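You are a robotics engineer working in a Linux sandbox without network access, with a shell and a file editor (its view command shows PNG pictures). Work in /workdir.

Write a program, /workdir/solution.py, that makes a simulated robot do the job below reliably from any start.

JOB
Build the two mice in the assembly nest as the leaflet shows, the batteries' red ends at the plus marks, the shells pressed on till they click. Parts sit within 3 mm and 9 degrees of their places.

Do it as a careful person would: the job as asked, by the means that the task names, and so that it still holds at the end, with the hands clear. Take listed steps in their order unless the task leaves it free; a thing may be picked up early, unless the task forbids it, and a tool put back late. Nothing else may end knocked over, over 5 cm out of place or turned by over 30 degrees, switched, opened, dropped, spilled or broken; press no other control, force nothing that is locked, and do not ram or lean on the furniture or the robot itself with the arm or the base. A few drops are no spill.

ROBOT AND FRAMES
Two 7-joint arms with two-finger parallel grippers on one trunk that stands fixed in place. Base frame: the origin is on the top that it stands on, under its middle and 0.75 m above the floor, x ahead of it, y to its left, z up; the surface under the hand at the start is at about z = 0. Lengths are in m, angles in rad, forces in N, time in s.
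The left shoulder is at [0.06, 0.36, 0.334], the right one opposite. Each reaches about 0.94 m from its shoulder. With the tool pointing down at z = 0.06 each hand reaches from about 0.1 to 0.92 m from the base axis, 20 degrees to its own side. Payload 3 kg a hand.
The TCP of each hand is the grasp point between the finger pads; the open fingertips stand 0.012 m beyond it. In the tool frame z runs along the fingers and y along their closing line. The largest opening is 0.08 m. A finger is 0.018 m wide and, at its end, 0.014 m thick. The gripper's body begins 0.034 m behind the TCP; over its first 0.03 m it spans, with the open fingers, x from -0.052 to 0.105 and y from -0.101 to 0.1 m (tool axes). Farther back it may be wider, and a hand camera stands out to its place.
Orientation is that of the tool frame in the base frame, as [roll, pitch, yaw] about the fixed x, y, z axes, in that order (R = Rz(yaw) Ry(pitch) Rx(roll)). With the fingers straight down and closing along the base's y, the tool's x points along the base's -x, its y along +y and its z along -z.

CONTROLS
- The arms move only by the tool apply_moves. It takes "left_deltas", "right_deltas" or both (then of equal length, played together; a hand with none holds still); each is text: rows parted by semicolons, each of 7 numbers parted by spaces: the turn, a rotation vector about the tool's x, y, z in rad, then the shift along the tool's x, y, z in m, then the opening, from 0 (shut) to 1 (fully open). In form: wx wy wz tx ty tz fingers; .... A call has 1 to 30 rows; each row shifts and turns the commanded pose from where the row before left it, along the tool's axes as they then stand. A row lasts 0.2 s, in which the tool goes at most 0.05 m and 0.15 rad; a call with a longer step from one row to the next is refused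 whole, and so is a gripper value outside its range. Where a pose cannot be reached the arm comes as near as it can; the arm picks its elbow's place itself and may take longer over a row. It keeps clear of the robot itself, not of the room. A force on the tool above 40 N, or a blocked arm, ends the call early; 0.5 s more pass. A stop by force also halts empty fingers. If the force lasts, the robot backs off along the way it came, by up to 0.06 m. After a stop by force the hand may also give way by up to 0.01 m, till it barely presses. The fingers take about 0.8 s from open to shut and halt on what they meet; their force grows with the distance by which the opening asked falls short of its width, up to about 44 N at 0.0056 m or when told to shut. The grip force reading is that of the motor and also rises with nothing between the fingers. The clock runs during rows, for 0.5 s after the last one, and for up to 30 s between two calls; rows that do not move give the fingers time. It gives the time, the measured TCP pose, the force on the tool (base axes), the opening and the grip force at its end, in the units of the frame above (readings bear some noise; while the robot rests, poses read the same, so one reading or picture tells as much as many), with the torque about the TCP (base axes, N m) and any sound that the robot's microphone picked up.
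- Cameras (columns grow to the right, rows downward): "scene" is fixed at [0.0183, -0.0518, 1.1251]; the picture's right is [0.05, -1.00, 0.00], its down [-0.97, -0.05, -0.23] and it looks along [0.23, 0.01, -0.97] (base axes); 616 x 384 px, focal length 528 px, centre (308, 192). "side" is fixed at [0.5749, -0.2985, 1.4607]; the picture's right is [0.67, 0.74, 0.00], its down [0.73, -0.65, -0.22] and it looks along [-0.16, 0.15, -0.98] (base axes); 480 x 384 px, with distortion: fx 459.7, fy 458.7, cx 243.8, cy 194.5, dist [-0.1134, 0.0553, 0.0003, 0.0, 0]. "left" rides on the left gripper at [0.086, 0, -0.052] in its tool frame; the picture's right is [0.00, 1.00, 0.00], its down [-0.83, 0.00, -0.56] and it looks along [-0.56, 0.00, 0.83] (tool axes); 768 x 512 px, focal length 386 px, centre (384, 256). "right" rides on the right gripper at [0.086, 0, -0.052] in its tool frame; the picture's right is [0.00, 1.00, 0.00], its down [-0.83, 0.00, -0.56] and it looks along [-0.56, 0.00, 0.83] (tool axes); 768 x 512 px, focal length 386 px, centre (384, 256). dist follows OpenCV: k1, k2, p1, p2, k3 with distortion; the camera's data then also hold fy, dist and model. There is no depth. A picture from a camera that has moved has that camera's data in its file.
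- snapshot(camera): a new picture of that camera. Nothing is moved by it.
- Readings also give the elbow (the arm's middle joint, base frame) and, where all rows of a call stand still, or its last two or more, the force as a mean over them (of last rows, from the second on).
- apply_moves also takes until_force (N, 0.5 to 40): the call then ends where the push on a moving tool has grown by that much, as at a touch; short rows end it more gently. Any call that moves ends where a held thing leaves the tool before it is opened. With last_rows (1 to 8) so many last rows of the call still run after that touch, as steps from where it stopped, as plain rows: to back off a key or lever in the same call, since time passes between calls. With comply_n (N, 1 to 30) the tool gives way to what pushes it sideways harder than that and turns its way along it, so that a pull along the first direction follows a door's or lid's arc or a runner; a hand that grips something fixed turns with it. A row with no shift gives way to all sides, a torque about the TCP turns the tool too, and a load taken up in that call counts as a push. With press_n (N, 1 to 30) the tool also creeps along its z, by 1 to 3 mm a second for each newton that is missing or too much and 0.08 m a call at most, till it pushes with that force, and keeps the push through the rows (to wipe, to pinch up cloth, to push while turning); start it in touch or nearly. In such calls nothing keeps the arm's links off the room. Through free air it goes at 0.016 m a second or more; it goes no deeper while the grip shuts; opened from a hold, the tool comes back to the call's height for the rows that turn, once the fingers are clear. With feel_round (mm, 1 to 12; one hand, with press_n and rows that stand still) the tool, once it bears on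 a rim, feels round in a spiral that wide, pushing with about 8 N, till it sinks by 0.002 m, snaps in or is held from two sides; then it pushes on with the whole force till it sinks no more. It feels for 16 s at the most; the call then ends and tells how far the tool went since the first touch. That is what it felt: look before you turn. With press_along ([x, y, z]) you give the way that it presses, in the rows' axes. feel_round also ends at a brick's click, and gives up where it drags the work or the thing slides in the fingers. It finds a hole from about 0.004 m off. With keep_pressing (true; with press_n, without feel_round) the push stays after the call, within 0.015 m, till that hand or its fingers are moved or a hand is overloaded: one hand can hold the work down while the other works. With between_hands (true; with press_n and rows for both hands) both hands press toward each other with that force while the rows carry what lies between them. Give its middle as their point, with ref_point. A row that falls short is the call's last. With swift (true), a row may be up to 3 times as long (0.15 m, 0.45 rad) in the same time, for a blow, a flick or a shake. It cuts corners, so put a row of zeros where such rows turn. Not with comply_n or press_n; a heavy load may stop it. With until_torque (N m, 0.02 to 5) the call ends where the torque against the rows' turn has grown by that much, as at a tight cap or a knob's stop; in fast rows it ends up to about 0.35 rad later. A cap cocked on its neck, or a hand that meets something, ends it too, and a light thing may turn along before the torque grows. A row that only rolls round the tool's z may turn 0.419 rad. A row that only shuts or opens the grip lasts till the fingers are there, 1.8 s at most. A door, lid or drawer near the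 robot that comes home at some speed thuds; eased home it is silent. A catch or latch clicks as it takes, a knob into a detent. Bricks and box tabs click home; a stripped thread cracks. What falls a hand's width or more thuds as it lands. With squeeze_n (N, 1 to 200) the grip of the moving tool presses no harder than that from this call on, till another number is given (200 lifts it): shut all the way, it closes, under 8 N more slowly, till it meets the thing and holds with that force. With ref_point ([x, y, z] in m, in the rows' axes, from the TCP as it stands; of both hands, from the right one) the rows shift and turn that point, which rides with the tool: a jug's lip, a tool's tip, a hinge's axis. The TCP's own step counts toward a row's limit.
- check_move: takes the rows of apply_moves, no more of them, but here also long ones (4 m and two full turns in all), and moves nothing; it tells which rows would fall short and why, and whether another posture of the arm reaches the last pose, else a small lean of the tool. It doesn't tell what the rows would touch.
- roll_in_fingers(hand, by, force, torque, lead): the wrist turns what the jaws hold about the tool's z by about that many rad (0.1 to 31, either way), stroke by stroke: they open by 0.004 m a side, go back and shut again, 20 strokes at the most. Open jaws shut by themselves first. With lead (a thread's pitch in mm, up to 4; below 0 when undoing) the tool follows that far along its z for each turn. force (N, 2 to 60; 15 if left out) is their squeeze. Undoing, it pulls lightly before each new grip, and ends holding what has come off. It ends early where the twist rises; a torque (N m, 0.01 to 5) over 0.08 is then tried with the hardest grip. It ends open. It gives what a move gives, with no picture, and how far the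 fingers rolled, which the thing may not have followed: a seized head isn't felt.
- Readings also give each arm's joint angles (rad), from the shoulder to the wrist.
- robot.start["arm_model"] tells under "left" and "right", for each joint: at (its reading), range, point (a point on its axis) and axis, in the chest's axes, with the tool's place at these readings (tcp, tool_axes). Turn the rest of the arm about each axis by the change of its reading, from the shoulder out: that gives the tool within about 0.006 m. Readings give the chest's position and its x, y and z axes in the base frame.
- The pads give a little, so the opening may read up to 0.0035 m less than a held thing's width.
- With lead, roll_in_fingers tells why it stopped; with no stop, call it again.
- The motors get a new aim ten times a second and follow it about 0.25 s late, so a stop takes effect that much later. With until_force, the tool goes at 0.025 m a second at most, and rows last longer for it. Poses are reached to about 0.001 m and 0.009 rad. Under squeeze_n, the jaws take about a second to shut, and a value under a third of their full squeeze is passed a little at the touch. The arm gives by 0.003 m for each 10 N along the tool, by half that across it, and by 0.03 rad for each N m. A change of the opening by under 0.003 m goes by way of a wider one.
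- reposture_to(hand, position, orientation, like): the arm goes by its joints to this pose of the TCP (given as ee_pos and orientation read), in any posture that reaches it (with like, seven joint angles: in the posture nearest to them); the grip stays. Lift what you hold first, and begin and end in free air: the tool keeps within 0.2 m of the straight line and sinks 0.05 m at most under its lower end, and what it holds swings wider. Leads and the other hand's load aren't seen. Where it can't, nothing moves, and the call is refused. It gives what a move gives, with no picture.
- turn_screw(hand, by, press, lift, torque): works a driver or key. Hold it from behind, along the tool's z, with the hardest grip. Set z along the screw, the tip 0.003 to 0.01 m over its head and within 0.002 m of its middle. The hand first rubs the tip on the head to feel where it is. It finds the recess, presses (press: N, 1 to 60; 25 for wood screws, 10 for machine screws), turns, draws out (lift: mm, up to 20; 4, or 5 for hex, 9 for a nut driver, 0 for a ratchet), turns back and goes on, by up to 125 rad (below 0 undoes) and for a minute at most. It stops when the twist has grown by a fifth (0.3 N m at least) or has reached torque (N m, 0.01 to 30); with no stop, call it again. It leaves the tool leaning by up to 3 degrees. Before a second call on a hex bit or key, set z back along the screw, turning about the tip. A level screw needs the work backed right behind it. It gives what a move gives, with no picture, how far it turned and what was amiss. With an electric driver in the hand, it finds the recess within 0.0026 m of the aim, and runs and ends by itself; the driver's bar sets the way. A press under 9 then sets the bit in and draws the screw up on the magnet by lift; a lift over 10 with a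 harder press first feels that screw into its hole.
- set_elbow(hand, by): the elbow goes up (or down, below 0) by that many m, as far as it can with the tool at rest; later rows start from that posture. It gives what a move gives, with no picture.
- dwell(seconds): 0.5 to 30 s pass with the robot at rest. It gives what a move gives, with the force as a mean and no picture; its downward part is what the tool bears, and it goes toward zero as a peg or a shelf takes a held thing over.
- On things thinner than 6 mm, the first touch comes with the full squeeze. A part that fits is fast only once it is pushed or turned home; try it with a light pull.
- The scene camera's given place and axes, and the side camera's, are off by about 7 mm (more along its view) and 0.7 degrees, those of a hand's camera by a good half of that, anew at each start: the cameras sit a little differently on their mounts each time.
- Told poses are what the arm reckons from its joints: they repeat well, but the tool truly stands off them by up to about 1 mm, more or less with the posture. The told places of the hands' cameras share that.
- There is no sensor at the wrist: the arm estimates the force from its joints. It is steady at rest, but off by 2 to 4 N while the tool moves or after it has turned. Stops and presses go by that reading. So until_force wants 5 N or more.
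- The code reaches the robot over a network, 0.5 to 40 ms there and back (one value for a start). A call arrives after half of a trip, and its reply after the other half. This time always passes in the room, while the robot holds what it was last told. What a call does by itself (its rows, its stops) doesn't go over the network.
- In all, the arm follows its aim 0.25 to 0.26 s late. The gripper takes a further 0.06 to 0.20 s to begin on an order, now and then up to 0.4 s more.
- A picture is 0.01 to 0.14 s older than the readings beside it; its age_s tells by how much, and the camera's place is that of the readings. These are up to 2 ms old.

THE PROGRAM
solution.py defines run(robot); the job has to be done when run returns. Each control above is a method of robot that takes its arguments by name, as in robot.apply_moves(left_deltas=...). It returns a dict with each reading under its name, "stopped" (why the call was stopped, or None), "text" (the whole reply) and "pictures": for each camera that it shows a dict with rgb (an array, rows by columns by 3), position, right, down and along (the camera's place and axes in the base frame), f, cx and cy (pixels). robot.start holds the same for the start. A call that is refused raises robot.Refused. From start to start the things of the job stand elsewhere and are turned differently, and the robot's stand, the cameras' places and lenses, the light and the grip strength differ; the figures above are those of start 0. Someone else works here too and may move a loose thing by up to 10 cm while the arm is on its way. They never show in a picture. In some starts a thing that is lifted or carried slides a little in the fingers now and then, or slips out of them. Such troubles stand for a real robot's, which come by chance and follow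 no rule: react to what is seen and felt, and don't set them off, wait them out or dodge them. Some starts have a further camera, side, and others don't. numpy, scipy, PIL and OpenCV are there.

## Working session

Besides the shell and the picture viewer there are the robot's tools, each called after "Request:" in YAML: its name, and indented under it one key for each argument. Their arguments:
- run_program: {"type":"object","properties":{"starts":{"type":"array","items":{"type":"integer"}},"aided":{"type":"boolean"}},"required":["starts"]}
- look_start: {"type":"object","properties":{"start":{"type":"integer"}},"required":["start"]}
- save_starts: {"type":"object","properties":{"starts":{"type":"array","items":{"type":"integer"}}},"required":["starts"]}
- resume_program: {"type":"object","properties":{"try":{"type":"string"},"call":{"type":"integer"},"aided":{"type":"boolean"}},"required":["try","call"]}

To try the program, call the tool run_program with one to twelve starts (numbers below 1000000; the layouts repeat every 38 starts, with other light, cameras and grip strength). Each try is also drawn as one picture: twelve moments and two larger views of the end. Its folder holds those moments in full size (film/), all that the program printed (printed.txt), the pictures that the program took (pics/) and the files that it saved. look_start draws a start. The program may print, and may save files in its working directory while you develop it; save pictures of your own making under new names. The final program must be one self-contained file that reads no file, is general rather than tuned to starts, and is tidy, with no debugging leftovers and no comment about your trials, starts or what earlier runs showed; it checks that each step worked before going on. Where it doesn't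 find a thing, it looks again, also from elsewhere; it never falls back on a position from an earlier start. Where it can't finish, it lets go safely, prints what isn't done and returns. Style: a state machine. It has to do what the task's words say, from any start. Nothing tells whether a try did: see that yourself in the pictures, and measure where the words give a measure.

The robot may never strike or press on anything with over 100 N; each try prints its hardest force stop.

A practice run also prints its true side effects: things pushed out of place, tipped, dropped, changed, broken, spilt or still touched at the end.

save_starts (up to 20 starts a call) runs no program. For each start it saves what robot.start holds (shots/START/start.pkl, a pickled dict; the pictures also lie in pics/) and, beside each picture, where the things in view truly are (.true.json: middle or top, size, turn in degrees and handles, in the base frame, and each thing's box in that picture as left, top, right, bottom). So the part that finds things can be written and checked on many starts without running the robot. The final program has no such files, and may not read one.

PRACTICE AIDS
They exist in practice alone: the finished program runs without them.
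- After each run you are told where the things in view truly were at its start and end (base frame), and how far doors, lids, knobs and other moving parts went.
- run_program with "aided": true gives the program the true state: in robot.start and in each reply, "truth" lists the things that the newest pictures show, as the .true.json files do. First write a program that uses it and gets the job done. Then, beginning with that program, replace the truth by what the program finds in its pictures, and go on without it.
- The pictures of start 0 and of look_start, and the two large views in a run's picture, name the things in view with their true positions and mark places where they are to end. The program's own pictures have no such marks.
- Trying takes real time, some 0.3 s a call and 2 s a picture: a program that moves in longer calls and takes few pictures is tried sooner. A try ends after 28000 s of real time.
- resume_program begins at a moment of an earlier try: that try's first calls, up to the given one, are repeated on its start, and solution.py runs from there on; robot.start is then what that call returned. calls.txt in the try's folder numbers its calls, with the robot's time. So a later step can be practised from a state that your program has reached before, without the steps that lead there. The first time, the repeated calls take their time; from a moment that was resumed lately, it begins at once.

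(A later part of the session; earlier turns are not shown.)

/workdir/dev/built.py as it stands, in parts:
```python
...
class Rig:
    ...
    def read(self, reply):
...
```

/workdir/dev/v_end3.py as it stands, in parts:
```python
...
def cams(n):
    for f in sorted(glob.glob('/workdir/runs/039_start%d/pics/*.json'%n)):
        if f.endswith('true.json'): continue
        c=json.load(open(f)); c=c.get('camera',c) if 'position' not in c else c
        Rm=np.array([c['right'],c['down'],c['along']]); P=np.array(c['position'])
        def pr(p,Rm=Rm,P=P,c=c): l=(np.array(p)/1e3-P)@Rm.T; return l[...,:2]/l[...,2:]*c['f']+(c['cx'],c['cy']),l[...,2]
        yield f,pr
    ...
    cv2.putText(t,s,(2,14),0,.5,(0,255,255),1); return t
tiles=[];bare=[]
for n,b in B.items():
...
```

View /workdir/v/end039.png

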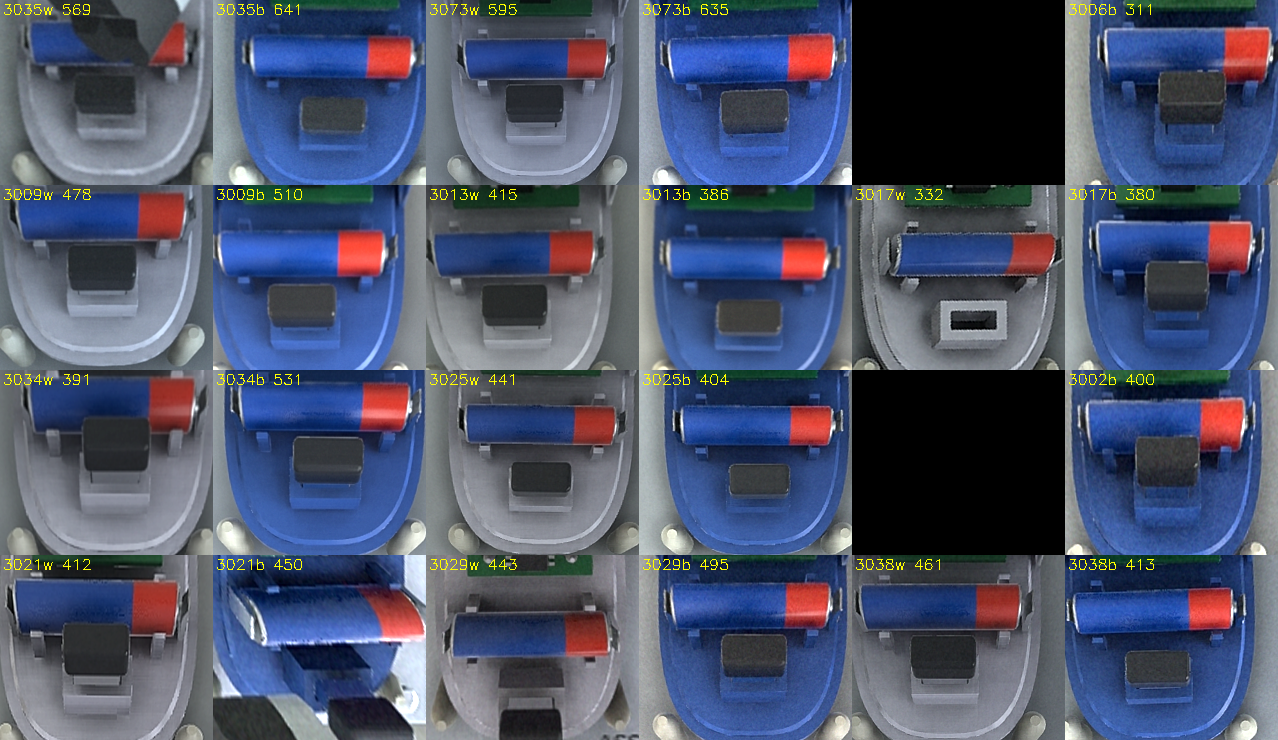

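View /workdir/v/end039b.png

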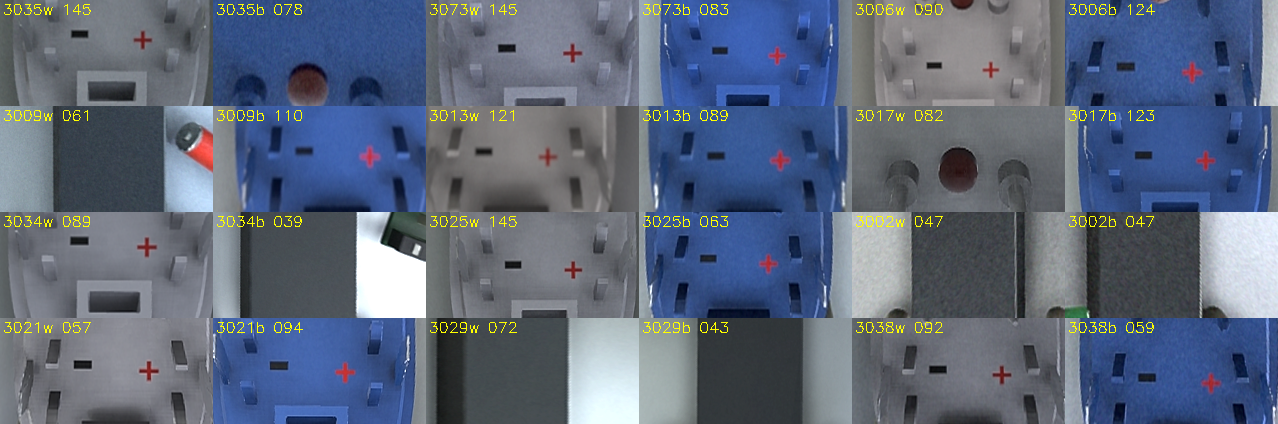

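View /workdir/runs/039_start3006/film.png

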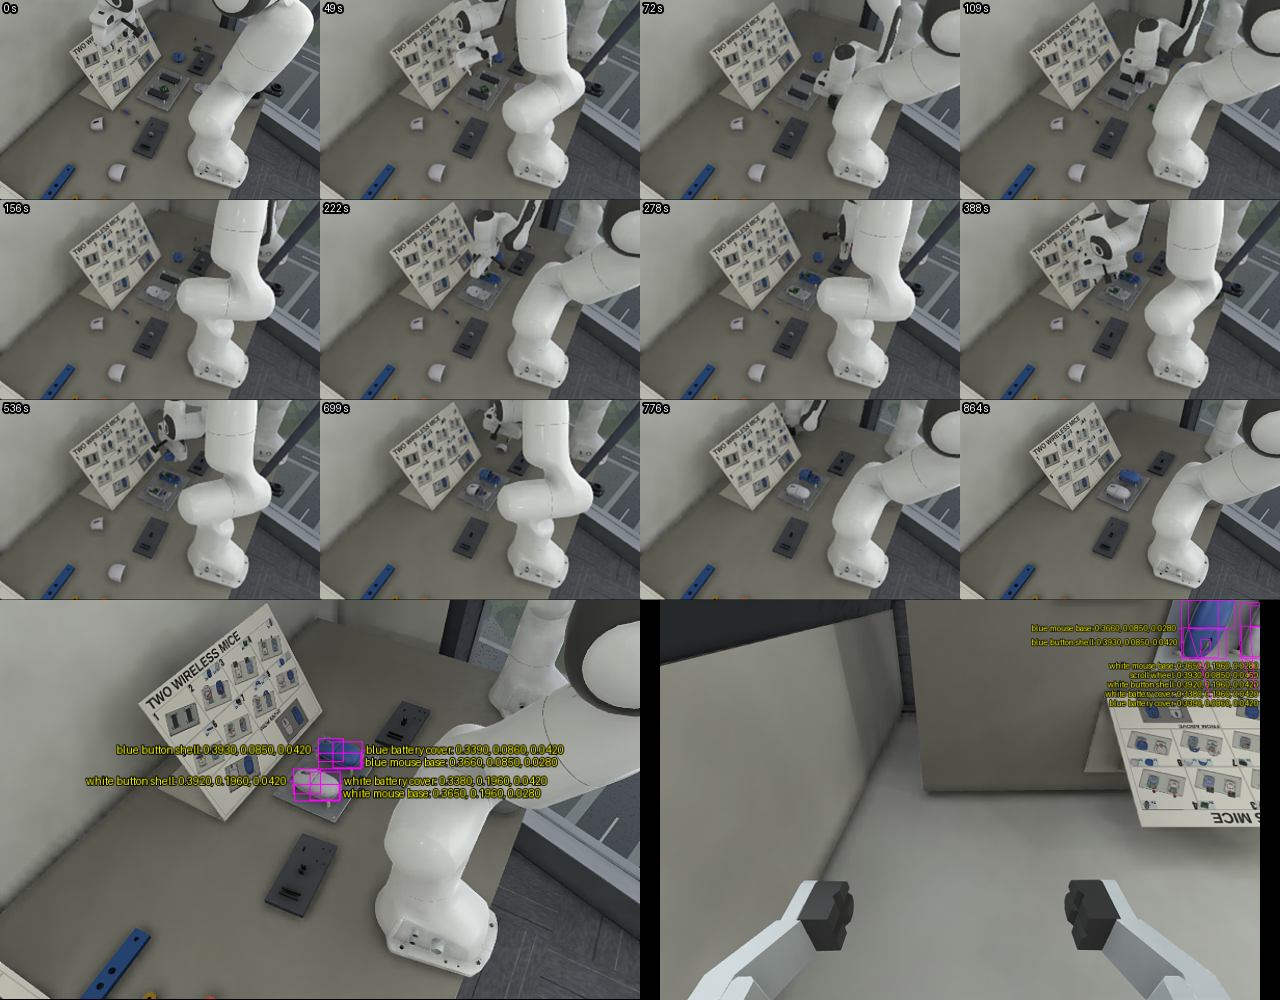

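```bash
cd /workdir/dev; cat > v_end4.py <<'E'
import re
exec(open('v_end3.py').read().split('tiles=[]')[0])
rows=[]
for n,x,y,dx in((3006,365,196,-35),(3002,365,-6,-35),(3021,366,-15,-35),(3029,366,94,-35),(3006,365,196,27)):
    V=[]
    for f,pr in cams(n):
        q,d=pr([(x+dx,y,40)])
        if not(.05<d[0]<.24) or not(10<q[0,0]<758 and 5<q[0,1]<505): continue
        im=cv2.imread(f[:-4]+'png'); r=int(386*.032/d[0])
        t=cv2.resize(cv2.getRectSubPix(im,(2*r,2*r),tuple(map(float,q[0]))),(160,160),interpolation=cv2.INTER_CUBIC)
        t=np.clip(t*(120/max(np.median(t),1))**.6,0,255).astype(np.uint8)
        cv2.putText(t,'%d %s'%(n,f.split('/')[-1][:5]),(2,14),0,.45,(0,255,255),1); V.append(t)
    V=V[-(10 if dx<0 else 8):][:8]; V+=[V[0]*0]*(8-len(V)); rows.append(np.hstack(V))
cv2.imwrite('/workdir/v/end039c.png',np.vstack(rows))
E
python v_end4.py
```

```text
(no output)
```

View /workdir/v/end039c.png

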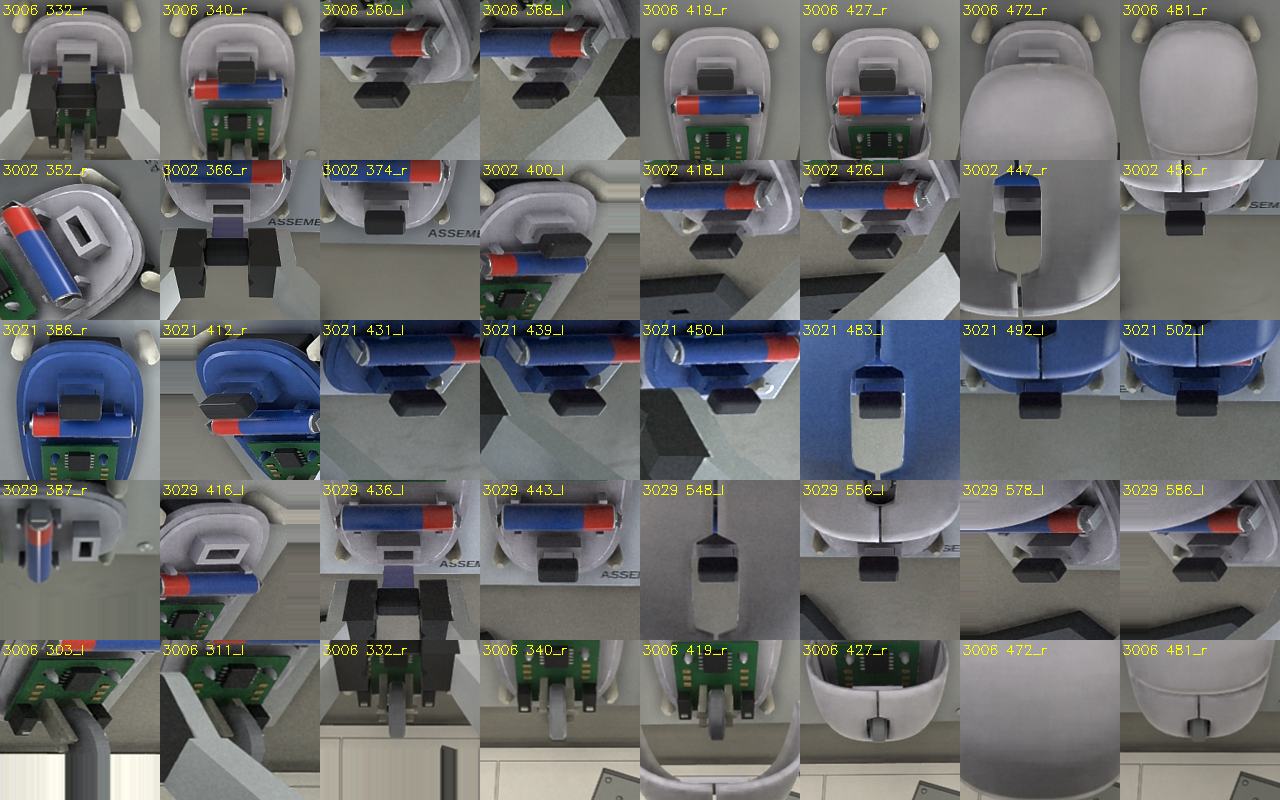

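```bash
cd /workdir; cmp solution.py runs/039_start3038/solution.py && echo "identical to the tried file"; grep -n -i -E "truth|pickle|open\(|imread|imwrite|debug|TODO|start [0-9]|run 0|trial|layout" solution.py; grep -n "print(" solution.py; grep -c "Both mice are built" runs/039_*/printed.txt | cut -d: -f2 | tr -d '\n'; echo
```

```text
identical to the tried file
2031:                print(f"Setback in {state.name}: {trouble}")
2051:            print("The nest or the leaflet isn't found; looking again.")
2475:        print(f"The {colour} mouse has its {part.kind.name}.")
2515:            print(f"Setback while putting the {self.part.kind.name} away: {trouble}")
2524:            print(f"Setback while withdrawing: {trouble}")
2526:        print("Not built in: " + ", ".join(undone) if undone else "Both mice are built.")
111111111111
```

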